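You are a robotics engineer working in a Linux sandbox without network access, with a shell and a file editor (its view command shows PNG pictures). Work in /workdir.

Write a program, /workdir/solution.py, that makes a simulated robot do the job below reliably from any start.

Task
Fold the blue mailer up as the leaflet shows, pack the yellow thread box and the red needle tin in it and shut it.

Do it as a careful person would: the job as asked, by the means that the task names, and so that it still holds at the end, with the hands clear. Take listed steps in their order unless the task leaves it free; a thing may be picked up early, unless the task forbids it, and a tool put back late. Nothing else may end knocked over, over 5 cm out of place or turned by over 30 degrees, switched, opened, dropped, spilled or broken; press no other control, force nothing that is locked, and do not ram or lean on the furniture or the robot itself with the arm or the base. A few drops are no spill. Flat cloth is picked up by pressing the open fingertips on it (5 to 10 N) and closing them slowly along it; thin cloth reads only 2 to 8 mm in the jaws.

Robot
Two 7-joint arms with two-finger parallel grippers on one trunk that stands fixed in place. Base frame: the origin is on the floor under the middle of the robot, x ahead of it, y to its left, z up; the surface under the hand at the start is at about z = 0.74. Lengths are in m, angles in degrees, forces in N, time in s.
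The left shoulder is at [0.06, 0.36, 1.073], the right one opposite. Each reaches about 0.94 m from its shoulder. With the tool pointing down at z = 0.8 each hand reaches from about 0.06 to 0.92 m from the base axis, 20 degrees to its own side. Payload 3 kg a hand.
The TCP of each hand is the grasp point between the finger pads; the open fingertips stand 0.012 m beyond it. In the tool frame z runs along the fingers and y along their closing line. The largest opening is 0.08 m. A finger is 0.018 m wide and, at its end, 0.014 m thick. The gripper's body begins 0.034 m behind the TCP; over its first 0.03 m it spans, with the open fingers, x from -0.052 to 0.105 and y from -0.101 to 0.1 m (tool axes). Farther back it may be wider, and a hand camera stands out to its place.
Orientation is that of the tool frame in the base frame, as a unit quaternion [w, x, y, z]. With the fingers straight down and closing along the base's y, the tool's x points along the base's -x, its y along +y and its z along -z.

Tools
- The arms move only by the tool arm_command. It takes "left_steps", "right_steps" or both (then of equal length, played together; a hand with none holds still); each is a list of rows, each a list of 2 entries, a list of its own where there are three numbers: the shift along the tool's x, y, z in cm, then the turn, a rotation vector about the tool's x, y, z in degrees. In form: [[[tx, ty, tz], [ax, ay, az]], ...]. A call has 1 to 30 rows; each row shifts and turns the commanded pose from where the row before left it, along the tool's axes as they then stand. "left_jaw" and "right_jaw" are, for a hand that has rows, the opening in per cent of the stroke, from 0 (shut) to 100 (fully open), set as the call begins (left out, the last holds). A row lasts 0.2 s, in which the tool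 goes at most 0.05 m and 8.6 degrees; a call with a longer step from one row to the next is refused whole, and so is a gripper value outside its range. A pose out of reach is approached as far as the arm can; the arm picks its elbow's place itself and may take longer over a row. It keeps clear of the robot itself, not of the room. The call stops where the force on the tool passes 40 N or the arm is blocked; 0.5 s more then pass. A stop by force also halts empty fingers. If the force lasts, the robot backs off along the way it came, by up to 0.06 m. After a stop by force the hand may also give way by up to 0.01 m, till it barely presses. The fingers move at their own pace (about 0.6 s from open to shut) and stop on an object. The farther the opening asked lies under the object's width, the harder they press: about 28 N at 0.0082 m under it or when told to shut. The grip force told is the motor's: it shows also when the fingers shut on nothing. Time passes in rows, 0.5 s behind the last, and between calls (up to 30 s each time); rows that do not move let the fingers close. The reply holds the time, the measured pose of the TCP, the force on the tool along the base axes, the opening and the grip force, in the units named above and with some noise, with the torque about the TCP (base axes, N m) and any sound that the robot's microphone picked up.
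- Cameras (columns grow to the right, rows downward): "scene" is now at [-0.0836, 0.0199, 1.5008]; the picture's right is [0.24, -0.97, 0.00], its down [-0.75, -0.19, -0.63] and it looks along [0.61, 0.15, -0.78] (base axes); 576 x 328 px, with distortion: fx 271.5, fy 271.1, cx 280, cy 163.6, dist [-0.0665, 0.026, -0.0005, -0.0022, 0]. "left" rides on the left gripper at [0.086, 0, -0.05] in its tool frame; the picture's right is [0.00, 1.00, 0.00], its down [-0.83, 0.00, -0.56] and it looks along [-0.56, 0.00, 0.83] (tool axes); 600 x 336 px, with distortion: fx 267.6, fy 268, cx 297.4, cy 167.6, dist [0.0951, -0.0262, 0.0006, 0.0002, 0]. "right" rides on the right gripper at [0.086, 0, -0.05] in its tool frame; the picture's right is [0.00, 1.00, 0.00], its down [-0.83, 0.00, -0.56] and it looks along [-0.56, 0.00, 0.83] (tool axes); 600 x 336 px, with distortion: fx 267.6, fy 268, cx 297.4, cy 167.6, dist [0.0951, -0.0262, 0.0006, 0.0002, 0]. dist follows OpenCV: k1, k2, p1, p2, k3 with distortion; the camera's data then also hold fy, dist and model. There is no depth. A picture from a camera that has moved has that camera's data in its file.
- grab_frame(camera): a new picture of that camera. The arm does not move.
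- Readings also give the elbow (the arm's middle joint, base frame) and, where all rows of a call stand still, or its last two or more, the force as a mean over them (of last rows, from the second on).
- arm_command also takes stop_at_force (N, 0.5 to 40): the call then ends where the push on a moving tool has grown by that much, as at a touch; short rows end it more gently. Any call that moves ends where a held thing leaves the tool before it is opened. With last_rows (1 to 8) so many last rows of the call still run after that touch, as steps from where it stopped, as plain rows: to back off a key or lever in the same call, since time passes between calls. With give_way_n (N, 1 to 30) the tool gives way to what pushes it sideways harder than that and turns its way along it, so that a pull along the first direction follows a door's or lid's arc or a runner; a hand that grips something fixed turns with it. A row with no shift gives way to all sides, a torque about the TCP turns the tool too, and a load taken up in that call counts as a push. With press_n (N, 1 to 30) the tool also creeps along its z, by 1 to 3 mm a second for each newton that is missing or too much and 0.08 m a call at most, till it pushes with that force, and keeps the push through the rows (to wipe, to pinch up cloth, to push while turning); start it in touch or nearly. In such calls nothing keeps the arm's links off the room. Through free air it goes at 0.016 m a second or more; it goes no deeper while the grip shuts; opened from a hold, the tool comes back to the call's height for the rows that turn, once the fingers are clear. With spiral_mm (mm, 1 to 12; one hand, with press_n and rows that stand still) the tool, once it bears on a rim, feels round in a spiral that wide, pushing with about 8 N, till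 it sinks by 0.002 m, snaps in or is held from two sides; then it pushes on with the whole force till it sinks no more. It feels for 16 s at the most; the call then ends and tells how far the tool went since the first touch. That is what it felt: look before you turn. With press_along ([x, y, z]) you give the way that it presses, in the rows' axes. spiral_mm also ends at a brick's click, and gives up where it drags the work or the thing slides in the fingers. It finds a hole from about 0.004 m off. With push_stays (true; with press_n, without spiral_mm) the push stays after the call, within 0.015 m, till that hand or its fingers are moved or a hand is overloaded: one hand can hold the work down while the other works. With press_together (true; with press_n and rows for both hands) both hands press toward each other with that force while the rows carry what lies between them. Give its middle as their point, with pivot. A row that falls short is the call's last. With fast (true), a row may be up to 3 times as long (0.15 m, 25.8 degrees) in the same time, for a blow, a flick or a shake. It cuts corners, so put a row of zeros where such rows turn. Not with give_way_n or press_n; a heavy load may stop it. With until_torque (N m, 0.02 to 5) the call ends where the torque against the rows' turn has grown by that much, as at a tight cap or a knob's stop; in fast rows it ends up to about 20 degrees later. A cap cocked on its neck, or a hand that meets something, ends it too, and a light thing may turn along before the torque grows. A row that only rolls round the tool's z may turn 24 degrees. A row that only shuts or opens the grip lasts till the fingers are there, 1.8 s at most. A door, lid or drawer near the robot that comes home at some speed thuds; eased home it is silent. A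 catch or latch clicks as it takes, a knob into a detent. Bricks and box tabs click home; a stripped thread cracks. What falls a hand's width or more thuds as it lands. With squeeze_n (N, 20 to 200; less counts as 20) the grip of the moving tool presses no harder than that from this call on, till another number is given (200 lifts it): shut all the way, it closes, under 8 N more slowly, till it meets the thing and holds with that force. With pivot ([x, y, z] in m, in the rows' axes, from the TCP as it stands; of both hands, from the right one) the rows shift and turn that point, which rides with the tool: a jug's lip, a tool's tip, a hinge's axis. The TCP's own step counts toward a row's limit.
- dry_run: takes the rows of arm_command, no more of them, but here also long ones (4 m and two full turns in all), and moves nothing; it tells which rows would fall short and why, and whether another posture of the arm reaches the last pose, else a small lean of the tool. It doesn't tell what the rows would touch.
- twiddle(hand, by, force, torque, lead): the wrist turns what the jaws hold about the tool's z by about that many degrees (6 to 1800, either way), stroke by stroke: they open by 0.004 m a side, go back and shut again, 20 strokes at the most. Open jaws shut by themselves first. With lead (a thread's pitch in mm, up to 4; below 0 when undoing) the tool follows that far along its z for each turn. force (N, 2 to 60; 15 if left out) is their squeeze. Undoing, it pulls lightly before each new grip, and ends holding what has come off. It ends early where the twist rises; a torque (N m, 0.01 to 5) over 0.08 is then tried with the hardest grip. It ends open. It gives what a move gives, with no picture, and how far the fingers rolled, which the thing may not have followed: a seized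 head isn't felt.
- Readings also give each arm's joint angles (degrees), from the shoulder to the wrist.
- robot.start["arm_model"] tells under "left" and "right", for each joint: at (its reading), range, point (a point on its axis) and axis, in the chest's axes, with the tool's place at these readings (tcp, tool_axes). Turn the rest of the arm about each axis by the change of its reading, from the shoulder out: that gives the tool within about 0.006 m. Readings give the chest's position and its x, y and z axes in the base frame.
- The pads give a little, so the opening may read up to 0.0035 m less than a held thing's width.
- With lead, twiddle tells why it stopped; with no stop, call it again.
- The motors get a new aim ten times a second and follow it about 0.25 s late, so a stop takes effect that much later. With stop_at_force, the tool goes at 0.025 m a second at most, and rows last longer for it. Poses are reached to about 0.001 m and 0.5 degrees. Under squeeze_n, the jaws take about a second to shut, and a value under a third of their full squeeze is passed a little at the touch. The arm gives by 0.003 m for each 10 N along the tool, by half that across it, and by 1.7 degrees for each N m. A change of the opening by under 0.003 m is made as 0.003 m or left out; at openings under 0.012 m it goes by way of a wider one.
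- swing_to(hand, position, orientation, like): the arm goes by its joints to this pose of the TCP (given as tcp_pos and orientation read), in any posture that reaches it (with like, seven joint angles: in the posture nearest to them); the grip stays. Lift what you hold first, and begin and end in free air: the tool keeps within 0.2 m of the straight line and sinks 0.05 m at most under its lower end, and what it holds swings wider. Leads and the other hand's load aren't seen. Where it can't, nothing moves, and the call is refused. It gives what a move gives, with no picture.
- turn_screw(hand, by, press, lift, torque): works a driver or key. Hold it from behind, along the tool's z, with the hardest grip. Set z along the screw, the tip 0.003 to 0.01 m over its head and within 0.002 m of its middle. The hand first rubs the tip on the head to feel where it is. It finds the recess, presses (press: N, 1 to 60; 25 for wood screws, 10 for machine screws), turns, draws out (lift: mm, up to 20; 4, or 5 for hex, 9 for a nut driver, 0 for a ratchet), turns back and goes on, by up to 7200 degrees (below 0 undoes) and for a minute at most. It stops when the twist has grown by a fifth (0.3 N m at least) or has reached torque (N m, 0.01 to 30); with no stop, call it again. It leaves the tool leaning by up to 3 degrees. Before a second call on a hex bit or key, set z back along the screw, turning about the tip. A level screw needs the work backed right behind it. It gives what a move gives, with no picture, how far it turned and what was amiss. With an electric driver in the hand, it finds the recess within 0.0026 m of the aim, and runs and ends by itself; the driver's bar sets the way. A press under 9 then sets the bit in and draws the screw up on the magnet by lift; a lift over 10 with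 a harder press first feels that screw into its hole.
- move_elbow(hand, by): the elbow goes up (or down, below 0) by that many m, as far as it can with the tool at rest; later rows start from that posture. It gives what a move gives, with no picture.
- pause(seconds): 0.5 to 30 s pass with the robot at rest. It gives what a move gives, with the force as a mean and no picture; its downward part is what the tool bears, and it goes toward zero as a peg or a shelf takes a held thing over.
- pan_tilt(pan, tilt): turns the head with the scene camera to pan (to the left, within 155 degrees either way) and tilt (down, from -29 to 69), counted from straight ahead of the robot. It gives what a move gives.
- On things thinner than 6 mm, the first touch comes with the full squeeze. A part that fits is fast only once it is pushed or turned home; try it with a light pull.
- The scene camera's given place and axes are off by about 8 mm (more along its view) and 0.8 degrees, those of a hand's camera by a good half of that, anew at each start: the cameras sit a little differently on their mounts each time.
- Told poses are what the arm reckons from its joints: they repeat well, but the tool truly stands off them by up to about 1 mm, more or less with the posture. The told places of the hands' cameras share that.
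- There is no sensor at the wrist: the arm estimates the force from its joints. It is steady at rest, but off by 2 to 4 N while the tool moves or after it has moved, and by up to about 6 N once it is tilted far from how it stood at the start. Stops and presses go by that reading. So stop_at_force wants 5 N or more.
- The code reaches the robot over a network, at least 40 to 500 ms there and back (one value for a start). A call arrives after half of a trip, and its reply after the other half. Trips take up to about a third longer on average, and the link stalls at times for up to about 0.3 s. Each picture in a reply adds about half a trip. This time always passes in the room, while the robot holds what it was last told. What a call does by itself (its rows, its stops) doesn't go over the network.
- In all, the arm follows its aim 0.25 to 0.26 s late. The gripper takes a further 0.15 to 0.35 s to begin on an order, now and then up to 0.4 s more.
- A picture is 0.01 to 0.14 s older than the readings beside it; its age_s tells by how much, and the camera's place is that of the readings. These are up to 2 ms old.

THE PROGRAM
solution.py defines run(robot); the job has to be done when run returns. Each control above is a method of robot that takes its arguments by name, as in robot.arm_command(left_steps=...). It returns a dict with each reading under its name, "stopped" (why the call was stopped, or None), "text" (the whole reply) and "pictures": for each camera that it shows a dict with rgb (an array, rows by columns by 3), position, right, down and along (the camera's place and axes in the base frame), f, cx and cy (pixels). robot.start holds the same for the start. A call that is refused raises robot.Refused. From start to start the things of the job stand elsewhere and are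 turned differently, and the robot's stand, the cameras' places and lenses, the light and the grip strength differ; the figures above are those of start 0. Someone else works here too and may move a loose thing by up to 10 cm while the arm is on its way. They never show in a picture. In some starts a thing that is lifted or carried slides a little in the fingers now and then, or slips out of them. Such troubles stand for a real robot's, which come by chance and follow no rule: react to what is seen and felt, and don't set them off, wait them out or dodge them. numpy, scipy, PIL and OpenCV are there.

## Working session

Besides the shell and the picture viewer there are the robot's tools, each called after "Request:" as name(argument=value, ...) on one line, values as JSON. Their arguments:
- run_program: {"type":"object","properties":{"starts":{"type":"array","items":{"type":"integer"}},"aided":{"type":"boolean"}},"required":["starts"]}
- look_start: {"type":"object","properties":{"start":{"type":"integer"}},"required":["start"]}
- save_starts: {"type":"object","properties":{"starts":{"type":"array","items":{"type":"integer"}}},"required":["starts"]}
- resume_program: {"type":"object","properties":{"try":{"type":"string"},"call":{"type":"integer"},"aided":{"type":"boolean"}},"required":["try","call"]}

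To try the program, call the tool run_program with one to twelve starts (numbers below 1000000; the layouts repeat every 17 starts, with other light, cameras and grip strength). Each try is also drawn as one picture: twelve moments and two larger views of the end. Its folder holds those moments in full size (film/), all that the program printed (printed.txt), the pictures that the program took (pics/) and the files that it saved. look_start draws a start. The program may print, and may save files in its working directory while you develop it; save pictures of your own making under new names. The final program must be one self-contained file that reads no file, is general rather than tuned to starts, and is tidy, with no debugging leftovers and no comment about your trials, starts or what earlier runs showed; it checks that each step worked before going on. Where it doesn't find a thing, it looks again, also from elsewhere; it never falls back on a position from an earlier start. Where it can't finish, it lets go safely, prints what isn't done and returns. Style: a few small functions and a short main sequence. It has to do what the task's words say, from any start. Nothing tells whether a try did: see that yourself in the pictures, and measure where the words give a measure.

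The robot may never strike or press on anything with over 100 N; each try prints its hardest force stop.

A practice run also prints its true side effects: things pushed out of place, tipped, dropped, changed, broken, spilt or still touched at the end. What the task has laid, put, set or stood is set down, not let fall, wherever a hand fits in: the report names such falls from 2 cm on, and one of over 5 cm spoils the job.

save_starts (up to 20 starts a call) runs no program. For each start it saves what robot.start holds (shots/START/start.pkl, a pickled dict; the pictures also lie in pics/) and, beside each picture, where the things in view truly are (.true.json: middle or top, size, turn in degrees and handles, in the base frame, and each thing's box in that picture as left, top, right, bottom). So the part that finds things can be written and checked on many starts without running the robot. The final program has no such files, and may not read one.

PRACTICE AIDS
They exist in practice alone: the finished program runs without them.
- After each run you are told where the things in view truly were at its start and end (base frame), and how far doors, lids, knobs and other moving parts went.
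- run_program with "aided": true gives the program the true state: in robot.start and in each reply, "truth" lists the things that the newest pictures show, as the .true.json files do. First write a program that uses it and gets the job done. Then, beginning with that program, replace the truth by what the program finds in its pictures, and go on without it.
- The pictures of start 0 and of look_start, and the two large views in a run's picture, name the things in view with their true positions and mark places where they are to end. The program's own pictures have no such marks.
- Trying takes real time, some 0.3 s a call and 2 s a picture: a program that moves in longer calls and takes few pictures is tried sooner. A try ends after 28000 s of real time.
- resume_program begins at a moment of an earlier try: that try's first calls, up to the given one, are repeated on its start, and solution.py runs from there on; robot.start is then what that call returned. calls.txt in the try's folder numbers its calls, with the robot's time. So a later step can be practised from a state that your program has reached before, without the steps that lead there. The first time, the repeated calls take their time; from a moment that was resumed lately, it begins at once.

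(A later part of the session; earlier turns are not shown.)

Request:
run_program(starts=[212,213,214,215,216,217,218,219,220,221,222,223], aided=true)

```text
start 212: the program ran to its end; ended at 728 s after 324 calls; force stops 0; side effects: none; picture: runs/086_start212/film.png
truly, at the start (base frame, m): blue mailer middle [0.589, -0.159, 0.741], turned 85.0 degrees; yellow thread box middle [0.545, 0.286, 0.754], turned 113.0 degrees; blue mailer inside top [0.585, -0.159, 0.743], turned 85.0 degrees; red needle tin middle [0.626, 0.325, 0.753], turned 120.0 degrees; blue mailer left outer wall middle [0.578, -0.289, 0.741], turned to 0.0 degrees (shut 90.0, open 0.0); blue mailer left wall top middle [0.576, -0.323, 0.741], turned to 0.0 degrees (shut 90.0, open 0.0); blue mailer left front ear middle [0.67, -0.288, 0.741], turned to -0.0 degrees (shut 90.0, open 0.0); blue mailer left inner wall middle [0.573, -0.358, 0.741], turned to 0.0 degrees (shut 90.0, open 0.0); blue mailer left back ear middle [0.488, -0.274, 0.741], turned to 0.0 degrees (shut 90.0, open 0.0); blue mailer front wall middle [0.681, -0.166, 0.741], turned to 0.0 degrees (shut 90.0, open 0.0); blue mailer back wall middle [0.496, -0.152, 0.741], turned to -0.0 degrees (shut 90.0, open 0.0); posting tray middle [0.586, 0.305, 0.746], turned 116.0 degrees; blue mailer left lid wing middle [0.395, -0.254, 0.741], turned to 0.0 degrees (shut 90.0, open 0.0); blue mailer lid middle [0.405, -0.144, 0.741], turned to -0.0 degrees (shut 90.0, open 0.0); blue mailer right outer wall middle [0.599, -0.029, 0.741], turned to 0.0 degrees (shut 90.0, open 0.0); blue mailer right front ear middle [0.69, -0.044, 0.741], turned to -0.0 degrees (shut 90.0, open 0.0)
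truly, at the end (base frame, m): blue mailer right wall top middle [0.701, -0.116, 0.805], turned to 88.7 degrees (shut 90.0, open 0.0); blue mailer right front ear middle [0.701, -0.15, 0.772], turned to 89.5 degrees (shut 90.0, open 0.0); blue mailer right lid wing middle [0.692, -0.115, 0.779], turned to 91.1 degrees (shut 90.0, open 0.0); blue mailer right outer wall middle [0.704, -0.116, 0.773], turned to 89.6 degrees (shut 90.0, open 0.0); blue mailer right inner wall middle [0.697, -0.116, 0.774], turned to 90.6 degrees (shut 90.0, open 0.0); blue mailer lid middle [0.606, -0.115, 0.802], turned to 91.3 degrees (shut 90.0, open 0.0); blue mailer front wall middle [0.606, -0.177, 0.773], turned to 89.4 degrees (shut 90.0, open 0.0); blue mailer tuck flap middle [0.606, -0.174, 0.772], turned to 88.3 degrees (shut 90.0, open 0.0); blue mailer back wall middle [0.606, -0.055, 0.773], turned to 90.9 degrees (shut 90.0, open 0.0); blue mailer left wall top middle [0.511, -0.116, 0.805], turned to 88.8 degrees (shut 90.0, open 0.0); blue mailer left inner wall middle [0.514, -0.116, 0.774], turned to 90.6 degrees (shut 90.0, open 0.0); blue mailer left outer wall middle [0.507, -0.116, 0.773], turned to 89.6 degrees (shut 90.0, open 0.0); posting tray middle [0.586, 0.305, 0.746], turned 116.0 degrees; mailer leaflet middle [0.328, 0.241, 0.873], turned 93.0 degrees
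truly, parts that move: blue mailer left outer wall turns from 90 (shut) to 0 (open) degrees: 0 at the start, -2.6 to 90.4 on the way, 89.6 at the end; blue mailer left wall top turns from 90 (shut) to 0 (open) degrees: 0 at the start, 0 to 98 on the way, 88.8 at the end; blue mailer left front ear turns from 90 (shut) to 0 (open) degrees: -0 at the start, -19.3 to 149.6 on the way, 89.5 at the end; blue mailer left inner wall turns from 90 (shut) to 0 (open) degrees: 0 at the start, 0 to 110.8 on the way, 90.6 at the end; blue mailer left back ear turns from 90 (shut) to 0 (open) degrees: 0 at the start, -0.3 to 149 on the way, 89.6 at the end; blue mailer front wall turns from 90 (shut) to 0 (open) degrees: 0 at the start, -19 to 144.7 on the way, 89.4 at the end; blue mailer back wall turns from 90 (shut) to 0 (open) degrees: -0 at the start, -0 to 137.7 on the way, 90.9 at the end; blue mailer left lid wing turns from 90 (shut) to 0 (open) degrees: 0 at the start, 0 to 156.4 on the way, 89.1 at the end
The mailer is folded, packed and shut.

start 213: the program ran to its end; ended at 689 s after 335 calls; force stops 0; side effects: none; picture: runs/086_start213/film.png
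truly, at the start (base frame, m): blue mailer middle [0.64, -0.213, 0.741], turned 101.0 degrees; yellow thread box middle [0.616, 0.226, 0.754], turned -144.0 degrees; blue mailer inside top [0.636, -0.214, 0.743], turned 101.0 degrees; red needle tin middle [0.559, 0.296, 0.753], turned -137.0 degrees; posting tray middle [0.588, 0.261, 0.746], turned -141.0 degrees; blue mailer lid middle [0.459, -0.248, 0.741], turned to -0.0 degrees (shut 90.0, open 0.0); blue mailer back wall middle [0.548, -0.231, 0.741], turned to -0.0 degrees (shut 90.0, open 0.0); blue mailer tuck flap middle [0.373, -0.265, 0.741], turned to -0.0 degrees (shut 90.0, open 0.0); blue mailer right lid wing middle [0.437, -0.14, 0.741], turned to 0.0 degrees (shut 90.0, open 0.0); blue mailer left lid wing middle [0.479, -0.357, 0.741], turned to 0.0 degrees (shut 90.0, open 0.0); blue mailer right back ear middle [0.527, -0.11, 0.741], turned to 0.0 degrees (shut 90.0, open 0.0); blue mailer left back ear middle [0.573, -0.351, 0.741], turned to 0.0 degrees (shut 90.0, open 0.0); blue mailer right outer wall middle [0.615, -0.086, 0.741], turned to 0.0 degrees (shut 90.0, open 0.0); blue mailer left outer wall middle [0.664, -0.341, 0.741], turned to 0.0 degrees (shut 90.0, open 0.0); mailer leaflet middle [0.322, 0.185, 0.873], turned 90.0 degrees; blue mailer right wall top middle [0.609, -0.051, 0.741], turned to 0.0 degrees (shut 90.0, open 0.0)
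truly, at the end (base frame, m): blue mailer right wall top middle [0.7, -0.104, 0.805], turned to 88.6 degrees (shut 90.0, open 0.0); blue mailer right lid wing middle [0.692, -0.103, 0.779], turned to 89.2 degrees (shut 90.0, open 0.0); blue mailer right inner wall middle [0.696, -0.104, 0.774], turned to 90.7 degrees (shut 90.0, open 0.0); blue mailer right outer wall middle [0.704, -0.104, 0.773], turned to 89.6 degrees (shut 90.0, open 0.0); blue mailer lid middle [0.605, -0.101, 0.802], turned to 91.5 degrees (shut 90.0, open 0.0); blue mailer front wall middle [0.604, -0.164, 0.773], turned to 89.4 degrees (shut 90.0, open 0.0); blue mailer tuck flap middle [0.604, -0.161, 0.772], turned to 88.1 degrees (shut 90.0, open 0.0); blue mailer back wall middle [0.606, -0.041, 0.773], turned to 90.7 degrees (shut 90.0, open 0.0); blue mailer left wall top middle [0.51, -0.1, 0.805], turned to 88.3 degrees (shut 90.0, open 0.0); blue mailer left lid wing middle [0.518, -0.099, 0.779], turned to 90.4 degrees (shut 90.0, open 0.0); blue mailer left inner wall middle [0.514, -0.1, 0.774], turned to 91.0 degrees (shut 90.0, open 0.0); blue mailer left outer wall middle [0.507, -0.1, 0.773], turned to 89.6 degrees (shut 90.0, open 0.0); posting tray middle [0.587, 0.261, 0.746], turned -141.0 degrees; mailer leaflet middle [0.322, 0.185, 0.873], turned 90.0 degrees
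truly, parts that move: blue mailer lid turns from 90 (shut) to 0 (open) degrees: -0 at the start, -3.3 to 91.5 on the way, 91.5 at the end; blue mailer back wall turns from 90 (shut) to 0 (open) degrees: -0 at the start, -0 to 138 on the way, 90.7 at the end; blue mailer tuck flap turns from 90 (shut) to 0 (open) degrees: -0 at the start, -0 to 123.4 on the way, 88.1 at the end; blue mailer right lid wing turns from 90 (shut) to 0 (open) degrees: 0 at the start, 0 to 157.7 on the way, 89.2 at the end; blue mailer left lid wing turns from 90 (shut) to 0 (open) degrees: 0 at the start, 0 to 159.8 on the way, 90.4 at the end; blue mailer right back ear turns from 90 (shut) to 0 (open) degrees: 0 at the start, -1.7 to 150.2 on the way, 89.6 at the end; blue mailer left back ear turns from 90 (shut) to 0 (open) degrees: 0 at the start, -0.4 to 153.8 on the way, 89.6 at the end; blue mailer right outer wall turns from 90 (shut) to 0 (open) degrees: 0 at the start, 0 to 90.4 on the way, 89.6 at the end
The mailer is folded, packed and shut.

start 214: the program ran to its end; ended at 733 s after 344 calls; force stops 1, the hardest at 45 N; side effects: none; picture: runs/086_start214/film.png
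truly, at the start (base frame, m): blue mailer middle [0.637, -0.321, 0.741], turned 105.0 degrees; yellow thread box middle [0.572, 0.151, 0.754], turned 81.0 degrees; blue mailer inside top [0.633, -0.322, 0.743], turned 105.0 degrees; red needle tin middle [0.662, 0.142, 0.753], turned 88.0 degrees; mailer leaflet middle [0.375, 0.08, 0.873], turned 87.0 degrees; posting tray middle [0.617, 0.147, 0.746], turned 84.0 degrees; blue mailer back wall middle [0.547, -0.345, 0.741], turned to -0.0 degrees (shut 90.0, open 0.0); blue mailer lid middle [0.458, -0.368, 0.741], turned to -0.0 degrees (shut 90.0, open 0.0); blue mailer right lid wing middle [0.429, -0.262, 0.741], turned to 0.0 degrees (shut 90.0, open 0.0); blue mailer right back ear middle [0.517, -0.226, 0.741], turned to 0.0 degrees (shut 90.0, open 0.0); blue mailer right inner wall middle [0.586, -0.129, 0.741], turned to 0.0 degrees (shut 90.0, open 0.0); blue mailer tuck flap middle [0.373, -0.391, 0.741], turned to -0.0 degrees (shut 90.0, open 0.0); blue mailer right outer wall middle [0.604, -0.196, 0.741], turned to 0.0 degrees (shut 90.0, open 0.0); blue mailer left lid wing middle [0.485, -0.475, 0.741], turned to 0.0 degrees (shut 90.0, open 0.0); blue mailer left back ear middle [0.579, -0.463, 0.741], turned to 0.0 degrees (shut 90.0, open 0.0); blue mailer right wall top middle [0.595, -0.162, 0.741], turned to 0.0 degrees (shut 90.0, open 0.0)
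truly, at the end (base frame, m): blue mailer right wall top middle [0.747, -0.172, 0.805], turned to 89.6 degrees (shut 90.0, open 0.0); blue mailer right front ear middle [0.746, -0.206, 0.772], turned to 89.5 degrees (shut 90.0, open 0.0); blue mailer right lid wing middle [0.739, -0.171, 0.779], turned to 90.0 degrees (shut 90.0, open 0.0); blue mailer right outer wall middle [0.75, -0.172, 0.773], turned to 89.6 degrees (shut 90.0, open 0.0); blue mailer right inner wall middle [0.743, -0.172, 0.774], turned to 89.8 degrees (shut 90.0, open 0.0); blue mailer lid middle [0.652, -0.17, 0.802], turned to 91.3 degrees (shut 90.0, open 0.0); blue mailer front wall middle [0.65, -0.232, 0.773], turned to 89.4 degrees (shut 90.0, open 0.0); blue mailer tuck flap middle [0.65, -0.229, 0.772], turned to 88.3 degrees (shut 90.0, open 0.0); blue mailer back wall middle [0.653, -0.109, 0.773], turned to 90.9 degrees (shut 90.0, open 0.0); blue mailer left wall top middle [0.557, -0.168, 0.805], turned to 87.7 degrees (shut 90.0, open 0.0); blue mailer left inner wall middle [0.56, -0.168, 0.774], turned to 91.7 degrees (shut 90.0, open 0.0); blue mailer left outer wall middle [0.553, -0.168, 0.773], turned to 89.6 degrees (shut 90.0, open 0.0); posting tray middle [0.617, 0.147, 0.746], turned 84.0 degrees; mailer leaflet middle [0.375, 0.08, 0.873], turned 87.0 degrees
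truly, parts that move: blue mailer back wall turns from 90 (shut) to 0 (open) degrees: -0 at the start, -0 to 137.3 on the way, 90.9 at the end; blue mailer lid turns from 90 (shut) to 0 (open) degrees: -0 at the start, -3.7 to 91.3 on the way, 91.3 at the end; blue mailer right lid wing turns from 90 (shut) to 0 (open) degrees: 0 at the start, 0 to 158.5 on the way, 90 at the end; blue mailer right back ear turns from 90 (shut) to 0 (open) degrees: 0 at the start, 0 to 149.3 on the way, 89.6 at the end; blue mailer right inner wall turns from 90 (shut) to 0 (open) degrees: 0 at the start, 0 to 103.7 on the way, 89.8 at the end; blue mailer tuck flap turns from 90 (shut) to 0 (open) degrees: -0 at the start, -0 to 122.9 on the way, 88.3 at the end; blue mailer right outer wall turns from 90 (shut) to 0 (open) degrees: 0 at the start, -1.7 to 90.4 on the way, 89.6 at the end; blue mailer left lid wing turns from 90 (shut) to 0 (open) degrees: 0 at the start, -0.2 to 155.9 on the way, 89.1 at the end
pack: stopped in row 5 (left hand): the force on the tool passed its limit at 45 N (the readings are from after the stop); the commanded pose is now the measured one.
The mailer is folded, packed and shut.

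start 215: the program ran to its end; ended at 675 s after 335 calls; force stops 0; side effects: none; picture: runs/086_start215/film.png
truly, at the start (base frame, m): blue mailer middle [0.659, -0.205, 0.741], turned 87.0 degrees; yellow thread box middle [0.54, 0.273, 0.754], turned 69.0 degrees; blue mailer inside top [0.655, -0.205, 0.743], turned 87.0 degrees; red needle tin middle [0.626, 0.245, 0.753], turned 76.0 degrees; mailer leaflet middle [0.336, 0.183, 0.873], turned 87.0 degrees; blue mailer back wall middle [0.566, -0.201, 0.741], turned to -0.0 degrees (shut 90.0, open 0.0); blue mailer lid middle [0.475, -0.196, 0.741], turned to -0.0 degrees (shut 90.0, open 0.0); blue mailer left lid wing middle [0.469, -0.307, 0.741], turned to 0.0 degrees (shut 90.0, open 0.0); blue mailer left back ear middle [0.562, -0.323, 0.741], turned to 0.0 degrees (shut 90.0, open 0.0); blue mailer right lid wing middle [0.479, -0.086, 0.741], turned to 0.0 degrees (shut 90.0, open 0.0); blue mailer tuck flap middle [0.387, -0.192, 0.741], turned to -0.0 degrees (shut 90.0, open 0.0); blue mailer right back ear middle [0.573, -0.078, 0.741], turned to 0.0 degrees (shut 90.0, open 0.0); posting tray middle [0.583, 0.259, 0.746], turned 72.0 degrees; blue mailer left outer wall middle [0.653, -0.335, 0.741], turned to 0.0 degrees (shut 90.0, open 0.0); blue mailer right outer wall middle [0.665, -0.075, 0.741], turned to 0.0 degrees (shut 90.0, open 0.0); blue mailer left wall top middle [0.652, -0.369, 0.741], turned to 0.0 degrees (shut 90.0, open 0.0)
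truly, at the end (base frame, m): blue mailer right wall top middle [0.709, -0.114, 0.805], turned to 89.5 degrees (shut 90.0, open 0.0); blue mailer right front ear middle [0.708, -0.148, 0.772], turned to 89.5 degrees (shut 90.0, open 0.0); blue mailer right lid wing middle [0.701, -0.113, 0.779], turned to 89.1 degrees (shut 90.0, open 0.0); blue mailer right outer wall middle [0.712, -0.114, 0.773], turned to 89.6 degrees (shut 90.0, open 0.0); blue mailer right inner wall middle [0.705, -0.114, 0.774], turned to 89.9 degrees (shut 90.0, open 0.0); blue mailer lid middle [0.614, -0.111, 0.802], turned to 91.5 degrees (shut 90.0, open 0.0); blue mailer front wall middle [0.612, -0.173, 0.773], turned to 89.4 degrees (shut 90.0, open 0.0); blue mailer tuck flap middle [0.612, -0.17, 0.772], turned to 88.1 degrees (shut 90.0, open 0.0); blue mailer back wall middle [0.615, -0.05, 0.773], turned to 90.8 degrees (shut 90.0, open 0.0); blue mailer left wall top middle [0.518, -0.109, 0.805], turned to 88.4 degrees (shut 90.0, open 0.0); blue mailer left inner wall middle [0.522, -0.109, 0.774], turned to 91.0 degrees (shut 90.0, open 0.0); blue mailer left outer wall middle [0.515, -0.109, 0.773], turned to 89.6 degrees (shut 90.0, open 0.0); posting tray middle [0.583, 0.259, 0.746], turned 72.0 degrees; mailer leaflet middle [0.336, 0.183, 0.873], turned 87.0 degrees
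truly, parts that move: blue mailer back wall turns from 90 (shut) to 0 (open) degrees: -0 at the start, -0 to 137.7 on the way, 90.8 at the end; blue mailer lid turns from 90 (shut) to 0 (open) degrees: -0 at the start, -3 to 91.5 on the way, 91.5 at the end; blue mailer left lid wing turns from 90 (shut) to 0 (open) degrees: 0 at the start, -0.2 to 155.4 on the way, 89.1 at the end; blue mailer left back ear turns from 90 (shut) to 0 (open) degrees: 0 at the start, -0.2 to 153.6 on the way, 89.6 at the end; blue mailer right lid wing turns from 90 (shut) to 0 (open) degrees: 0 at the start, 0 to 155.2 on the way, 89.1 at the end; blue mailer tuck flap turns from 90 (shut) to 0 (open) degrees: -0 at the start, -0 to 121.3 on the way, 88.1 at the end; blue mailer right back ear turns from 90 (shut) to 0 (open) degrees: 0 at the start, -1.2 to 144.5 on the way, 89.6 at the end; blue mailer left outer wall turns from 90 (shut) to 0 (open) degrees: 0 at the start, -2.7 to 90.4 on the way, 89.6 at the end
The mailer is folded, packed and shut.

start 216: the program ran to its end; ended at 671 s after 336 calls; force stops 0; side effects: none; picture: runs/086_start216/film.png
truly, at the start (base frame, m): blue mailer middle [0.723, -0.212, 0.741], turned 73.0 degrees; yellow thread box middle [0.724, 0.288, 0.754], turned -68.0 degrees; blue mailer inside top [0.719, -0.211, 0.743], turned 73.0 degrees; red needle tin middle [0.643, 0.25, 0.753], turned -61.0 degrees; mailer leaflet middle [0.444, 0.178, 0.873], turned 89.0 degrees; blue mailer left back ear middle [0.599, -0.301, 0.741], turned to 0.0 degrees (shut 90.0, open 0.0); blue mailer left outer wall middle [0.684, -0.336, 0.741], turned to 0.0 degrees (shut 90.0, open 0.0); blue mailer left lid wing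 middle [0.513, -0.262, 0.741], turned to 0.0 degrees (shut 90.0, open 0.0); blue mailer left wall top middle [0.673, -0.369, 0.741], turned to 0.0 degrees (shut 90.0, open 0.0); blue mailer left inner wall middle [0.663, -0.402, 0.741], turned to 0.0 degrees (shut 90.0, open 0.0); blue mailer back wall middle [0.634, -0.184, 0.741], turned to -0.0 degrees (shut 90.0, open 0.0); blue mailer lid middle [0.547, -0.157, 0.741], turned to -0.0 degrees (shut 90.0, open 0.0); blue mailer left front ear middle [0.774, -0.356, 0.741], turned to -0.0 degrees (shut 90.0, open 0.0); blue mailer front wall middle [0.811, -0.24, 0.741], turned to 0.0 degrees (shut 90.0, open 0.0); blue mailer tuck flap middle [0.463, -0.13, 0.741], turned to -0.0 degrees (shut 90.0, open 0.0); posting tray middle [0.684, 0.269, 0.746], turned -65.0 degrees
truly, at the end (base frame, m): blue mailer right wall top middle [0.793, -0.107, 0.805], turned to 88.3 degrees (shut 90.0, open 0.0); blue mailer right front ear middle [0.793, -0.141, 0.772], turned to 89.5 degrees (shut 90.0, open 0.0); blue mailer right lid wing middle [0.785, -0.106, 0.779], turned to 89.5 degrees (shut 90.0, open 0.0); blue mailer right inner wall middle [0.789, -0.107, 0.774], turned to 91.0 degrees (shut 90.0, open 0.0); blue mailer right outer wall middle [0.797, -0.107, 0.773], turned to 89.6 degrees (shut 90.0, open 0.0); blue mailer lid middle [0.698, -0.106, 0.802], turned to 91.4 degrees (shut 90.0, open 0.0); blue mailer front wall middle [0.698, -0.168, 0.773], turned to 89.4 degrees (shut 90.0, open 0.0); blue mailer tuck flap middle [0.698, -0.165, 0.772], turned to 88.2 degrees (shut 90.0, open 0.0); blue mailer back wall middle [0.698, -0.045, 0.773], turned to 90.9 degrees (shut 90.0, open 0.0); blue mailer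 left wall top middle [0.603, -0.106, 0.805], turned to 88.6 degrees (shut 90.0, open 0.0); blue mailer left inner wall middle [0.607, -0.106, 0.774], turned to 90.7 degrees (shut 90.0, open 0.0); blue mailer left outer wall middle [0.599, -0.106, 0.773], turned to 89.6 degrees (shut 90.0, open 0.0); posting tray middle [0.684, 0.269, 0.746], turned -65.0 degrees; mailer leaflet middle [0.444, 0.178, 0.873], turned 89.0 degrees
truly, parts that move: blue mailer left back ear turns from 90 (shut) to 0 (open) degrees: 0 at the start, -0.3 to 153.2 on the way, 89.6 at the end; blue mailer left outer wall turns from 90 (shut) to 0 (open) degrees: 0 at the start, -2.8 to 90.4 on the way, 89.6 at the end; blue mailer left lid wing turns from 90 (shut) to 0 (open) degrees: 0 at the start, 0 to 156.3 on the way, 89.2 at the end; blue mailer left wall top turns from 90 (shut) to 0 (open) degrees: 0 at the start, 0 to 98.1 on the way, 88.6 at the end; blue mailer left inner wall turns from 90 (shut) to 0 (open) degrees: 0 at the start, 0 to 112.8 on the way, 90.7 at the end; blue mailer back wall turns from 90 (shut) to 0 (open) degrees: -0 at the start, -0 to 137.9 on the way, 90.9 at the end; blue mailer lid turns from 90 (shut) to 0 (open) degrees: -0 at the start, -3.2 to 91.4 on the way, 91.4 at the end; blue mailer left front ear turns from 90 (shut) to 0 (open) degrees: -0 at the start, -18.2 to 151.6 on the way, 89.5 at the end
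The mailer is folded, packed and shut.

start 217: the program ran to its end; ended at 681 s after 324 calls; force stops 0; side effects: none; picture: runs/086_start217/film.png
truly, at the start (base frame, m): blue mailer middle [0.687, -0.242, 0.741], turned 97.0 degrees; yellow thread box middle [0.695, 0.163, 0.754], turned -163.0 degrees; blue mailer inside top [0.683, -0.242, 0.743], turned 97.0 degrees; red needle tin middle [0.665, 0.248, 0.753], turned -156.0 degrees; mailer leaflet middle [0.439, 0.125, 0.873], turned 91.0 degrees; blue mailer lid middle [0.504, -0.266, 0.741], turned to -0.0 degrees (shut 90.0, open 0.0); blue mailer right lid wing middle [0.489, -0.156, 0.741], turned to 0.0 degrees (shut 90.0, open 0.0); blue mailer tuck flap middle [0.417, -0.277, 0.741], turned to -0.0 degrees (shut 90.0, open 0.0); blue mailer back wall middle [0.594, -0.254, 0.741], turned to -0.0 degrees (shut 90.0, open 0.0); blue mailer right back ear middle [0.58, -0.132, 0.741], turned to 0.0 degrees (shut 90.0, open 0.0); blue mailer left lid wing middle [0.517, -0.375, 0.741], turned to 0.0 degrees (shut 90.0, open 0.0); blue mailer left back ear middle [0.612, -0.375, 0.741], turned to 0.0 degrees (shut 90.0, open 0.0); blue mailer right outer wall middle [0.67, -0.113, 0.741], turned to 0.0 degrees (shut 90.0, open 0.0); blue mailer right wall top middle [0.666, -0.078, 0.741], turned to 0.0 degrees (shut 90.0, open 0.0); blue mailer right inner wall middle [0.661, -0.044, 0.741], turned to 0.0 degrees (shut 90.0, open 0.0); blue mailer left outer wall middle [0.704, -0.371, 0.741], turned to 0.0 degrees (shut 90.0, open 0.0)
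truly, at the end (base frame, m): blue mailer right wall top middle [0.794, -0.139, 0.805], turned to 89.6 degrees (shut 90.0, open 0.0); blue mailer right lid wing middle [0.786, -0.138, 0.779], turned to 89.1 degrees (shut 90.0, open 0.0); blue mailer right outer wall middle [0.797, -0.139, 0.773], turned to 89.6 degrees (shut 90.0, open 0.0); blue mailer right inner wall middle [0.79, -0.139, 0.774], turned to 89.8 degrees (shut 90.0, open 0.0); blue mailer lid middle [0.699, -0.137, 0.802], turned to 91.3 degrees (shut 90.0, open 0.0); blue mailer front wall middle [0.698, -0.199, 0.773], turned to 89.4 degrees (shut 90.0, open 0.0); blue mailer tuck flap middle [0.698, -0.196, 0.772], turned to 88.3 degrees (shut 90.0, open 0.0); blue mailer back wall middle [0.7, -0.076, 0.773], turned to 90.9 degrees (shut 90.0, open 0.0); blue mailer left wall top middle [0.604, -0.135, 0.805], turned to 87.6 degrees (shut 90.0, open 0.0); blue mailer left inner wall middle [0.608, -0.135, 0.774], turned to 91.7 degrees (shut 90.0, open 0.0); blue mailer left outer wall middle [0.6, -0.135, 0.773], turned to 89.6 degrees (shut 90.0, open 0.0); posting tray middle [0.679, 0.211, 0.746], turned -160.0 degrees; mailer leaflet middle [0.439, 0.125, 0.873], turned 91.0 degrees
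truly, parts that move: blue mailer lid turns from 90 (shut) to 0 (open) degrees: -0 at the start, -3.9 to 91.3 on the way, 91.3 at the end; blue mailer right lid wing turns from 90 (shut) to 0 (open) degrees: 0 at the start, 0 to 155.3 on the way, 89.1 at the end; blue mailer tuck flap turns from 90 (shut) to 0 (open) degrees: -0 at the start, -0.6 to 121.1 on the way, 88.3 at the end; blue mailer back wall turns from 90 (shut) to 0 (open) degrees: -0 at the start, -0 to 137.5 on the way, 90.9 at the end; blue mailer right back ear turns from 90 (shut) to 0 (open) degrees: 0 at the start, 0 to 140 on the way, 89.6 at the end; blue mailer left lid wing turns from 90 (shut) to 0 (open) degrees: 0 at the start, -0.8 to 154.9 on the way, 89.1 at the end; blue mailer left back ear turns from 90 (shut) to 0 (open) degrees: 0 at the start, -0.3 to 151.7 on the way, 89.5 at the end; blue mailer right outer wall turns from 90 (shut) to 0 (open) degrees: 0 at the start, -1.6 to 90.4 on the way, 89.6 at the end
The mailer is folded, packed and shut.

start 218: the program ran to its end; ended at 811 s after 341 calls; force stops 1, the hardest at 40 N; side effects: none; picture: runs/086_start218/film.png
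truly, at the start (base frame, m): blue mailer middle [0.654, -0.115, 0.741], turned 96.0 degrees; yellow thread box middle [0.635, 0.322, 0.754], turned -177.0 degrees; blue mailer inside top [0.65, -0.115, 0.743], turned 96.0 degrees; red needle tin middle [0.626, 0.412, 0.753], turned -170.0 degrees; blue mailer left lid wing middle [0.481, -0.244, 0.741], turned to 0.0 degrees (shut 90.0, open 0.0); blue mailer lid middle [0.47, -0.134, 0.741], turned to -0.0 degrees (shut 90.0, open 0.0); blue mailer back wall middle [0.561, -0.125, 0.741], turned to -0.0 degrees (shut 90.0, open 0.0); blue mailer left back ear middle [0.575, -0.246, 0.741], turned to 0.0 degrees (shut 90.0, open 0.0); posting tray middle [0.631, 0.367, 0.746], turned -174.0 degrees; blue mailer tuck flap middle [0.383, -0.143, 0.741], turned to -0.0 degrees (shut 90.0, open 0.0); mailer leaflet middle [0.367, 0.279, 0.873], turned 90.0 degrees; blue mailer left outer wall middle [0.667, -0.244, 0.741], turned to 0.0 degrees (shut 90.0, open 0.0); blue mailer right lid wing middle [0.458, -0.025, 0.741], turned to 0.0 degrees (shut 90.0, open 0.0); blue mailer left wall top middle [0.671, -0.279, 0.741], turned to 0.0 degrees (shut 90.0, open 0.0); blue mailer right back ear middle [0.55, -0.003, 0.741], turned to 0.0 degrees (shut 90.0, open 0.0); blue mailer left inner wall middle [0.675, -0.313, 0.741], turned to 0.0 degrees (shut 90.0, open 0.0)
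truly, at the end (base frame, m): blue mailer right wall top middle [0.683, -0.115, 0.805], turned to 89.6 degrees (shut 90.0, open 0.0); blue mailer right lid wing middle [0.676, -0.114, 0.779], turned to 89.1 degrees (shut 90.0, open 0.0); blue mailer right outer wall middle [0.687, -0.115, 0.773], turned to 89.6 degrees (shut 90.0, open 0.0); blue mailer right inner wall middle [0.68, -0.114, 0.774], turned to 89.7 degrees (shut 90.0, open 0.0); blue mailer lid middle [0.588, -0.112, 0.802], turned to 91.3 degrees (shut 90.0, open 0.0); blue mailer front wall middle [0.587, -0.174, 0.773], turned to 89.4 degrees (shut 90.0, open 0.0); blue mailer tuck flap middle [0.587, -0.171, 0.772], turned to 88.2 degrees (shut 90.0, open 0.0); blue mailer back wall middle [0.59, -0.051, 0.773], turned to 90.9 degrees (shut 90.0, open 0.0); blue mailer left wall top middle [0.493, -0.11, 0.805], turned to 88.3 degrees (shut 90.0, open 0.0); blue mailer left lid wing middle [0.501, -0.109, 0.779], turned to 89.1 degrees (shut 90.0, open 0.0); blue mailer left inner wall middle [0.497, -0.11, 0.774], turned to 91.1 degrees (shut 90.0, open 0.0); blue mailer left outer wall middle [0.49, -0.11, 0.773], turned to 89.6 degrees (shut 90.0, open 0.0); mailer leaflet middle [0.367, 0.279, 0.873], turned 90.0 degrees; posting tray middle [0.631, 0.367, 0.746], turned -174.0 degrees
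truly, parts that move: blue mailer left lid wing turns from 90 (shut) to 0 (open) degrees: 0 at the start, -0.1 to 155.6 on the way, 89.1 at the end; blue mailer lid turns from 90 (shut) to 0 (open) degrees: -0 at the start, -3.3 to 91.4 on the way, 91.3 at the end; blue mailer back wall turns from 90 (shut) to 0 (open) degrees: -0 at the start, -0 to 137.8 on the way, 90.9 at the end; blue mailer left back ear turns from 90 (shut) to 0 (open) degrees: 0 at the start, -0.2 to 153.4 on the way, 89.5 at the end; blue mailer tuck flap turns from 90 (shut) to 0 (open) degrees: -0 at the start, -0.4 to 122 on the way, 88.2 at the end; blue mailer left outer wall turns from 90 (shut) to 0 (open) degrees: 0 at the start, -2.8 to 90.4 on the way, 89.6 at the end; blue mailer right lid wing turns from 90 (shut) to 0 (open) degrees: 0 at the start, 0 to 155 on the way, 89.1 at the end; blue mailer left wall top turns from 90 (shut) to 0 (open) degrees: 0 at the start, 0 to 98 on the way, 88.3 at the end
The mailer is folded, packed and shut.

start 219: the program ran to its end; ended at 677 s after 323 calls; force stops 0; side effects: none; picture: runs/086_start219/film.png
truly, at the start (base frame, m): blue mailer middle [0.602, -0.197, 0.741], turned 99.0 degrees; yellow thread box middle [0.534, 0.207, 0.754], turned 72.0 degrees; blue mailer inside top [0.598, -0.197, 0.743], turned 99.0 degrees; red needle tin middle [0.62, 0.183, 0.753], turned 79.0 degrees; posting tray middle [0.577, 0.195, 0.746], turned 75.0 degrees; blue mailer left back ear middle [0.531, -0.332, 0.741], turned to 0.0 degrees (shut 90.0, open 0.0); blue mailer left outer wall middle [0.623, -0.325, 0.741], turned to 0.0 degrees (shut 90.0, open 0.0); blue mailer left wall top middle [0.629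, -0.359, 0.741], turned to 0.0 degrees (shut 90.0, open 0.0); blue mailer back wall middle [0.51, -0.212, 0.741], turned to -0.0 degrees (shut 90.0, open 0.0); blue mailer left lid wing middle [0.437, -0.336, 0.741], turned to 0.0 degrees (shut 90.0, open 0.0); blue mailer left inner wall middle [0.634, -0.393, 0.741], turned to 0.0 degrees (shut 90.0, open 0.0); blue mailer lid middle [0.42, -0.227, 0.741], turned to -0.0 degrees (shut 90.0, open 0.0); blue mailer left front ear middle [0.712, -0.302, 0.741], turned to -0.0 degrees (shut 90.0, open 0.0); blue mailer front wall middle [0.693, -0.182, 0.741], turned to 0.0 degrees (shut 90.0, open 0.0); mailer leaflet middle [0.341, 0.179, 0.873], turned 90.0 degrees; blue mailer right back ear middle [0.491, -0.091, 0.741], turned to 0.0 degrees (shut 90.0, open 0.0)
truly, at the end (base frame, m): blue mailer right wall top middle [0.714, -0.105, 0.805], turned to 87.5 degrees (shut 90.0, open 0.0); blue mailer right front ear middle [0.714, -0.139, 0.772], turned to 89.5 degrees (shut 90.0, open 0.0); blue mailer right lid wing middle [0.707, -0.105, 0.779], turned to 89.1 degrees (shut 90.0, open 0.0); blue mailer right inner wall middle [0.711, -0.105, 0.774], turned to 91.9 degrees (shut 90.0, open 0.0); blue mailer right outer wall middle [0.718, -0.105, 0.773], turned to 89.6 degrees (shut 90.0, open 0.0); blue mailer lid middle [0.619, -0.103, 0.802], turned to 91.3 degrees (shut 90.0, open 0.0); blue mailer front wall middle [0.618, -0.166, 0.773], turned to 89.4 degrees (shut 90.0, open 0.0); blue mailer tuck flap middle [0.618, -0.163, 0.772], turned to 88.3 degrees (shut 90.0, open 0.0); blue mailer back wall middle [0.62, -0.043, 0.773], turned to 90.9 degrees (shut 90.0, open 0.0); blue mailer left wall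 top middle [0.524, -0.103, 0.805], turned to 88.5 degrees (shut 90.0, open 0.0); blue mailer left inner wall middle [0.528, -0.103, 0.774], turned to 90.9 degrees (shut 90.0, open 0.0); blue mailer left outer wall middle [0.521, -0.103, 0.773], turned to 89.6 degrees (shut 90.0, open 0.0); posting tray middle [0.577, 0.195, 0.746], turned 75.0 degrees; mailer leaflet middle [0.341, 0.179, 0.873], turned 90.0 degrees
truly, parts that move: blue mailer left back ear turns from 90 (shut) to 0 (open) degrees: 0 at the start, -0.3 to 153.2 on the way, 89.6 at the end; blue mailer left outer wall turns from 90 (shut) to 0 (open) degrees: 0 at the start, -2.5 to 90.4 on the way, 89.6 at the end; blue mailer left wall top turns from 90 (shut) to 0 (open) degrees: 0 at the start, 0 to 97.7 on the way, 88.5 at the end; blue mailer back wall turns from 90 (shut) to 0 (open) degrees: -0 at the start, -0 to 137.7 on the way, 90.9 at the end; blue mailer left lid wing turns from 90 (shut) to 0 (open) degrees: 0 at the start, -0.2 to 155.6 on the way, 89.1 at the end; blue mailer left inner wall turns from 90 (shut) to 0 (open) degrees: 0 at the start, 0 to 110.3 on the way, 90.9 at the end; blue mailer lid turns from 90 (shut) to 0 (open) degrees: -0 at the start, -3.4 to 91.3 on the way, 91.3 at the end; blue mailer left front ear turns from 90 (shut) to 0 (open) degrees: -0 at the start, -20 to 149.1 on the way, 89.5 at the end
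The mailer is folded, packed and shut.

start 220: the program ran to its end; ended at 687 s after 322 calls; force stops 0; side effects: none; picture: runs/086_start220/film.png
truly, at the start (base frame, m): blue mailer middle [0.606, -0.151, 0.741], turned 73.0 degrees; yellow thread box middle [0.571, 0.315, 0.754], turned -7.0 degrees; blue mailer inside top [0.602, -0.15, 0.743], turned 73.0 degrees; red needle tin middle [0.565, 0.225, 0.753], turned 0.0 degrees; mailer leaflet middle [0.321, 0.229, 0.873], turned 91.0 degrees; blue mailer left back ear middle [0.483, -0.242, 0.741], turned to 0.0 degrees (shut 90.0, open 0.0); blue mailer left outer wall middle [0.569, -0.276, 0.741], turned to 0.0 degrees (shut 90.0, open 0.0); blue mailer back wall middle [0.517, -0.124, 0.741], turned to 0.0 degrees (shut 90.0, open 0.0); blue mailer left wall top middle [0.559, -0.309, 0.741], turned to 0.0 degrees (shut 90.0, open 0.0); blue mailer left lid wing middle [0.397, -0.204, 0.741], turned to 0.0 degrees (shut 90.0, open 0.0); blue mailer left inner wall middle [0.549, -0.342, 0.741], turned to 0.0 degrees (shut 90.0, open 0.0); blue mailer lid middle [0.43, -0.098, 0.741], turned to 0.0 degrees (shut 90.0, open 0.0); blue mailer left front ear middle [0.659, -0.295, 0.741], turned to -0.0 degrees (shut 90.0, open 0.0); posting tray middle [0.568, 0.27, 0.746], turned -4.0 degrees; blue mailer front wall middle [0.695, -0.178, 0.741], turned to 0.0 degrees (shut 90.0, open 0.0); blue mailer right back ear middle [0.553, -0.008, 0.741], turned to 0.0 degrees (shut 90.0, open 0.0)
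truly, at the end (base frame, m): blue mailer right wall top middle [0.697, -0.103, 0.805], turned to 89.1 degrees (shut 90.0, open 0.0); blue mailer right lid wing middle [0.69, -0.102, 0.779], turned to 89.1 degrees (shut 90.0, open 0.0); blue mailer right outer wall middle [0.701, -0.103, 0.773], turned to 89.6 degrees (shut 90.0, open 0.0); blue mailer right inner wall middle [0.694, -0.102, 0.774], turned to 90.2 degrees (shut 90.0, open 0.0); blue mailer lid middle [0.602, -0.1, 0.802], turned to 91.0 degrees (shut 90.0, open 0.0); blue mailer front wall middle [0.6, -0.162, 0.773], turned to 89.2 degrees (shut 90.0, open 0.0); blue mailer tuck flap middle [0.601, -0.159, 0.772], turned to 88.6 degrees (shut 90.0, open 0.0); blue mailer back wall middle [0.604, -0.039, 0.773], turned to 91.2 degrees (shut 90.0, open 0.0); blue mailer left wall top middle [0.507, -0.097, 0.805], turned to 88.0 degrees (shut 90.0, open 0.0); blue mailer left inner wall middle [0.511, -0.097, 0.774], turned to 91.3 degrees (shut 90.0, open 0.0); blue mailer left outer wall middle [0.504, -0.097, 0.773], turned to 89.6 degrees (shut 90.0, open 0.0); posting tray middle [0.568, 0.27, 0.746], turned -4.0 degrees; mailer leaflet middle [0.32, 0.229, 0.873], turned 91.0 degrees
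truly, parts that move: blue mailer left back ear turns from 90 (shut) to 0 (open) degrees: 0 at the start, -0.3 to 153.1 on the way, 89.6 at the end; blue mailer left outer wall turns from 90 (shut) to 0 (open) degrees: 0 at the start, -2.8 to 90.4 on the way, 89.6 at the end; blue mailer back wall turns from 90 (shut) to 0 (open) degrees: 0 at the start, 0 to 137.8 on the way, 91.2 at the end; blue mailer left wall top turns from 90 (shut) to 0 (open) degrees: 0 at the start, 0 to 96.6 on the way, 88 at the end; blue mailer left lid wing turns from 90 (shut) to 0 (open) degrees: 0 at the start, -0.1 to 155.1 on the way, 89.1 at the end; blue mailer left inner wall turns from 90 (shut) to 0 (open) degrees: 0 at the start, 0 to 110.9 on the way, 91.3 at the end; blue mailer lid turns from 90 (shut) to 0 (open) degrees: 0 at the start, -2.8 to 91.1 on the way, 91 at the end; blue mailer left front ear turns from 90 (shut) to 0 (open) degrees: -0 at the start, -19.9 to 142.6 on the way, 89.5 at the end
The mailer is folded, packed and shut.

start 221: the program ran to its end; ended at 662 s after 290 calls; force stops 0; side effects: none; picture: runs/086_start221/film.png
truly, at the start (base frame, m): blue mailer middle [0.584, -0.115, 0.741], turned 123.0 degrees; yellow thread box middle [0.546, 0.38, 0.754], turned 68.0 degrees; blue mailer inside top [0.581, -0.117, 0.743], turned 123.0 degrees; red needle tin middle [0.631, 0.351, 0.753], turned 75.0 degrees; mailer leaflet middle [0.344, 0.28, 0.873], turned 90.0 degrees; blue mailer left outer wall middle [0.656, -0.224, 0.741], turned to 0.0 degrees (shut 90.0, open 0.0); blue mailer left wall top middle [0.675, -0.253, 0.741], turned to 0.0 degrees (shut 90.0, open 0.0); blue mailer left back ear middle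 [0.575, -0.268, 0.741], turned to 0.0 degrees (shut 90.0, open 0.0); blue mailer left inner wall middle [0.694, -0.281, 0.741], turned to 0.0 degrees (shut 90.0, open 0.0); blue mailer left front ear middle [0.728, -0.167, 0.741], turned to -0.0 degrees (shut 90.0, open 0.0); blue mailer back wall middle [0.506, -0.167, 0.741], turned to -0.0 degrees (shut 90.0, open 0.0); blue mailer left lid wing middle [0.49, -0.309, 0.741], turned to 0.0 degrees (shut 90.0, open 0.0); blue mailer front wall middle [0.661, -0.064, 0.741], turned to 0.0 degrees (shut 90.0, open 0.0); posting tray middle [0.588, 0.365, 0.746], turned 71.0 degrees; blue mailer lid middle [0.43, -0.217, 0.741], turned to -0.0 degrees (shut 90.0, open 0.0); blue mailer right outer wall middle [0.512, -0.007, 0.741], turned to 0.0 degrees (shut 90.0, open 0.0)
truly, at the end (base frame, m): blue mailer middle [0.621, -0.025, 0.741], turned -90.0 degrees; yellow thread box middle [0.546, 0.38, 0.754], turned 68.0 degrees; blue mailer inside top [0.625, -0.025, 0.743], turned -90.0 degrees; red needle tin middle [0.631, 0.351, 0.753], turned 75.0 degrees; blue mailer tuck flap middle [0.683, -0.025, 0.952], turned to 0.0 degrees (shut 90.0, open 0.0); blue mailer left lid wing middle [0.683, 0.085, 0.865], turned to 0.1 degrees (shut 90.0, open 0.0); blue mailer lid middle [0.683, -0.025, 0.864], turned to 0.5 degrees (shut 90.0, open 0.0); blue mailer left wall top middle [0.621, 0.07, 0.805], turned to 89.4 degrees (shut 90.0, open 0.0); blue mailer left inner wall middle [0.621, 0.066, 0.774], turned to 90.0 degrees (shut 90.0, open 0.0); blue mailer left outer wall middle [0.621, 0.074, 0.773], turned to 89.6 degrees (shut 90.0, open 0.0); blue mailer front wall middle [0.56, -0.025, 0.773], turned to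 90.3 degrees (shut 90.0, open 0.0); blue mailer left back ear middle [0.655, 0.07, 0.772], turned to 89.5 degrees (shut 90.0, open 0.0); blue mailer right lid wing middle [0.683, -0.135, 0.865], turned to 0.1 degrees (shut 90.0, open 0.0); blue mailer right inner wall middle [0.621, -0.214, 0.767], turned to -0.6 degrees (shut 90.0, open 0.0); blue mailer back wall middle [0.683, -0.025, 0.773], turned to 89.4 degrees (shut 90.0, open 0.0); blue mailer right front ear middle [0.587, -0.126, 0.772], turned to 78.0 degrees (shut 90.0, open 0.0)
truly, parts that move: blue mailer left outer wall turns from 90 (shut) to 0 (open) degrees: 0 at the start, -2.7 to 90.4 on the way, 89.6 at the end; blue mailer left wall top turns from 90 (shut) to 0 (open) degrees: 0 at the start, 0 to 97.7 on the way, 89.4 at the end; blue mailer left back ear turns from 90 (shut) to 0 (open) degrees: 0 at the start, -0.3 to 147.7 on the way, 89.5 at the end; blue mailer left inner wall turns from 90 (shut) to 0 (open) degrees: 0 at the start, 0 to 110.8 on the way, 90 at the end; blue mailer left front ear turns from 90 (shut) to 0 (open) degrees: -0 at the start, -17.2 to 146.4 on the way, 89.5 at the end; blue mailer back wall turns from 90 (shut) to 0 (open) degrees: -0 at the start, -0 to 137.8 on the way, 89.4 at the end; blue mailer left lid wing turns from 90 (shut) to 0 (open) degrees: 0 at the start, 0 to 0.4 on the way, 0.1 at the end; blue mailer front wall turns from 90 (shut) to 0 (open) degrees: 0 at the start, -18.6 to 143.9 on the way, 90.3 at the end
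roll_wall: the side flap did not come up.
roll_wall: the right hand fell short.
roll_wall: the side flap did not come up.
roll_wall: the side flap did not come up.
Not done: rolling in the second side wall, locking the second side wall, packing the thread box, packing the needle tin, folding in the first wing, folding in the second wing, turning the box, creasing the tuck, shutting the lid

start 222: the program ran to its end; ended at 708 s after 336 calls; force stops 0; side effects: none; picture: runs/086_start222/film.png
truly, at the start (base frame, m): blue mailer middle [0.684, -0.203, 0.741], turned 72.0 degrees; yellow thread box middle [0.634, 0.242, 0.754], turned -104.0 degrees; blue mailer inside top [0.68, -0.201, 0.743], turned 72.0 degrees; red needle tin middle [0.546, 0.259, 0.753], turned -97.0 degrees; blue mailer left back ear middle [0.559, -0.291, 0.741], turned to 0.0 degrees (shut 90.0, open 0.0); blue mailer left lid wing middle [0.474, -0.251, 0.741], turned to 0.0 degrees (shut 90.0, open 0.0); posting tray middle [0.59, 0.25, 0.746], turned -101.0 degrees; blue mailer left outer wall middle [0.644, -0.326, 0.741], turned to 0.0 degrees (shut 90.0, open 0.0); blue mailer left wall top middle [0.633, -0.359, 0.741], turned to 0.0 degrees (shut 90.0, open 0.0); blue mailer left inner wall middle [0.623, -0.392, 0.741], turned to 0.0 degrees (shut 90.0, open 0.0); mailer leaflet middle [0.33, 0.18, 0.873], turned 91.0 degrees; blue mailer back wall middle [0.595, -0.174, 0.741], turned to -0.0 degrees (shut 90.0, open 0.0); blue mailer lid middle [0.508, -0.146, 0.741], turned to -0.0 degrees (shut 90.0, open 0.0); blue mailer left front ear middle [0.734, -0.347, 0.741], turned to -0.0 degrees (shut 90.0, open 0.0); blue mailer right lid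 wing middle [0.542, -0.04, 0.741], turned to 0.0 degrees (shut 90.0, open 0.0); blue mailer tuck flap middle [0.425, -0.119, 0.741], turned to -0.0 degrees (shut 90.0, open 0.0)
truly, at the end (base frame, m): blue mailer right wall top middle [0.705, -0.122, 0.805], turned to 88.0 degrees (shut 90.0, open 0.0); blue mailer right front ear middle [0.704, -0.157, 0.772], turned to 89.5 degrees (shut 90.0, open 0.0); blue mailer right lid wing middle [0.697, -0.122, 0.779], turned to 89.3 degrees (shut 90.0, open 0.0); blue mailer right inner wall middle [0.701, -0.122, 0.774], turned to 91.3 degrees (shut 90.0, open 0.0); blue mailer right outer wall middle [0.708, -0.122, 0.773], turned to 89.6 degrees (shut 90.0, open 0.0); blue mailer lid middle [0.61, -0.119, 0.802], turned to 91.2 degrees (shut 90.0, open 0.0); blue mailer front wall middle [0.608, -0.181, 0.773], turned to 89.4 degrees (shut 90.0, open 0.0); blue mailer tuck flap middle [0.608, -0.178, 0.772], turned to 88.4 degrees (shut 90.0, open 0.0); blue mailer back wall middle [0.612, -0.059, 0.773], turned to 91.0 degrees (shut 90.0, open 0.0); blue mailer left wall top middle [0.515, -0.117, 0.805], turned to 87.8 degrees (shut 90.0, open 0.0); blue mailer left inner wall middle [0.518, -0.117, 0.774], turned to 91.6 degrees (shut 90.0, open 0.0); blue mailer left outer wall middle [0.511, -0.117, 0.773], turned to 89.6 degrees (shut 90.0, open 0.0); posting tray middle [0.598, 0.249, 0.746], turned -101.0 degrees; mailer leaflet middle [0.33, 0.18, 0.873], turned 91.0 degrees
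truly, parts that move: blue mailer left back ear turns from 90 (shut) to 0 (open) degrees: 0 at the start, -0.3 to 147.3 on the way, 89.6 at the end; blue mailer left lid wing turns from 90 (shut) to 0 (open) degrees: 0 at the start, -0.2 to 156.8 on the way, 89.4 at the end; blue mailer left outer wall turns from 90 (shut) to 0 (open) degrees: 0 at the start, -2.6 to 90.4 on the way, 89.6 at the end; blue mailer left wall top turns from 90 (shut) to 0 (open) degrees: 0 at the start, 0 to 97.5 on the way, 87.8 at the end; blue mailer left inner wall turns from 90 (shut) to 0 (open) degrees: 0 at the start, 0 to 111.7 on the way, 91.6 at the end; blue mailer back wall turns from 90 (shut) to 0 (open) degrees: -0 at the start, -0 to 137.7 on the way, 91 at the end; blue mailer lid turns from 90 (shut) to 0 (open) degrees: -0 at the start, -3.6 to 91.3 on the way, 91.2 at the end; blue mailer left front ear turns from 90 (shut) to 0 (open) degrees: -0 at the start, -21.2 to 147.2 on the way, 89.5 at the end
The mailer is folded, packed and shut.

start 223: the program ran to its end; ended at 679 s after 339 calls; force stops 0; side effects: none; picture: runs/086_start223/film.png
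truly, at the start (base frame, m): blue mailer middle [0.65, -0.157, 0.741], turned 117.0 degrees; yellow thread box middle [0.63, 0.291, 0.754], turned -67.0 degrees; blue mailer inside top [0.646, -0.159, 0.743], turned 117.0 degrees; red needle tin middle [0.548, 0.252, 0.753], turned -60.0 degrees; mailer leaflet middle [0.339, 0.238, 0.873], turned 92.0 degrees; posting tray middle [0.589, 0.271, 0.746], turned -64.0 degrees; blue mailer left outer wall middle [0.71, -0.273, 0.741], turned to 0.0 degrees (shut 90.0, open 0.0); blue mailer back wall middle [0.567, -0.2, 0.741], turned to -0.0 degrees (shut 90.0, open 0.0); blue mailer left back ear middle [0.625, -0.308, 0.741], turned to 0.0 degrees (shut 90.0, open 0.0); blue mailer left wall top middle [0.726, -0.304, 0.741], turned to 0.0 degrees (shut 90.0, open 0.0); blue mailer front wall middle [0.732, -0.115, 0.741], turned to 0.0 degrees (shut 90.0, open 0.0); blue mailer left front ear middle [0.788, -0.224, 0.741], turned to -0.0 degrees (shut 90.0, open 0.0); blue mailer left inner wall middle [0.741, -0.334, 0.741], turned to 0.0 degrees (shut 90.0, open 0.0); blue mailer lid middle [0.486, -0.242, 0.741], turned to -0.0 degrees (shut 90.0, open 0.0); blue mailer left lid wing middle [0.536, -0.34, 0.741], turned to 0.0 degrees (shut 90.0, open 0.0); blue mailer right outer wall middle [0.59, -0.042, 0.741], turned to 0.0 degrees (shut 90.0, open 0.0)
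truly, at the end (base frame, m): blue mailer right wall top middle [0.715, -0.118, 0.805], turned to 90.0 degrees (shut 90.0, open 0.0); blue mailer right lid wing middle [0.707, -0.117, 0.779], turned to 89.9 degrees (shut 90.0, open 0.0); blue mailer right outer wall middle [0.718, -0.118, 0.773], turned to 89.6 degrees (shut 90.0, open 0.0); blue mailer right inner wall middle [0.711, -0.118, 0.774], turned to 89.4 degrees (shut 90.0, open 0.0); blue mailer lid middle [0.62, -0.114, 0.802], turned to 91.3 degrees (shut 90.0, open 0.0); blue mailer front wall middle [0.618, -0.177, 0.773], turned to 89.4 degrees (shut 90.0, open 0.0); blue mailer tuck flap middle [0.618, -0.174, 0.772], turned to 88.3 degrees (shut 90.0, open 0.0); blue mailer back wall middle [0.622, -0.054, 0.773], turned to 90.9 degrees (shut 90.0, open 0.0); blue mailer left wall top middle [0.525, -0.112, 0.805], turned to 84.8 degrees (shut 90.0, open 0.0); blue mailer left inner wall middle [0.529, -0.112, 0.774], turned to 94.5 degrees (shut 90.0, open 0.0); blue mailer left outer wall middle [0.521, -0.112, 0.773], turned to 89.6 degrees (shut 90.0, open 0.0); posting tray middle [0.594, 0.274, 0.746], turned -65.0 degrees; mailer leaflet middle [0.339, 0.238, 0.873], turned 92.0 degrees
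truly, parts that move: blue mailer left outer wall turns from 90 (shut) to 0 (open) degrees: 0 at the start, -2.8 to 90.4 on the way, 89.6 at the end; blue mailer back wall turns from 90 (shut) to 0 (open) degrees: -0 at the start, -0 to 137.9 on the way, 90.9 at the end; blue mailer left back ear turns from 90 (shut) to 0 (open) degrees: 0 at the start, -0.4 to 150.1 on the way, 89.5 at the end; blue mailer left wall top turns from 90 (shut) to 0 (open) degrees: 0 at the start, 0 to 91.6 on the way, 84.8 at the end; blue mailer front wall turns from 90 (shut) to 0 (open) degrees: 0 at the start, -19.2 to 144.7 on the way, 89.4 at the end; blue mailer left front ear turns from 90 (shut) to 0 (open) degrees: -0 at the start, -19.2 to 143.9 on the way, 89.5 at the end; blue mailer left inner wall turns from 90 (shut) to 0 (open) degrees: 0 at the start, 0 to 110.6 on the way, 94.5 at the end; blue mailer lid turns from 90 (shut) to 0 (open) degrees: -0 at the start, -4.5 to 91.3 on the way, 91.3 at the end
The mailer is folded, packed and shut.
```

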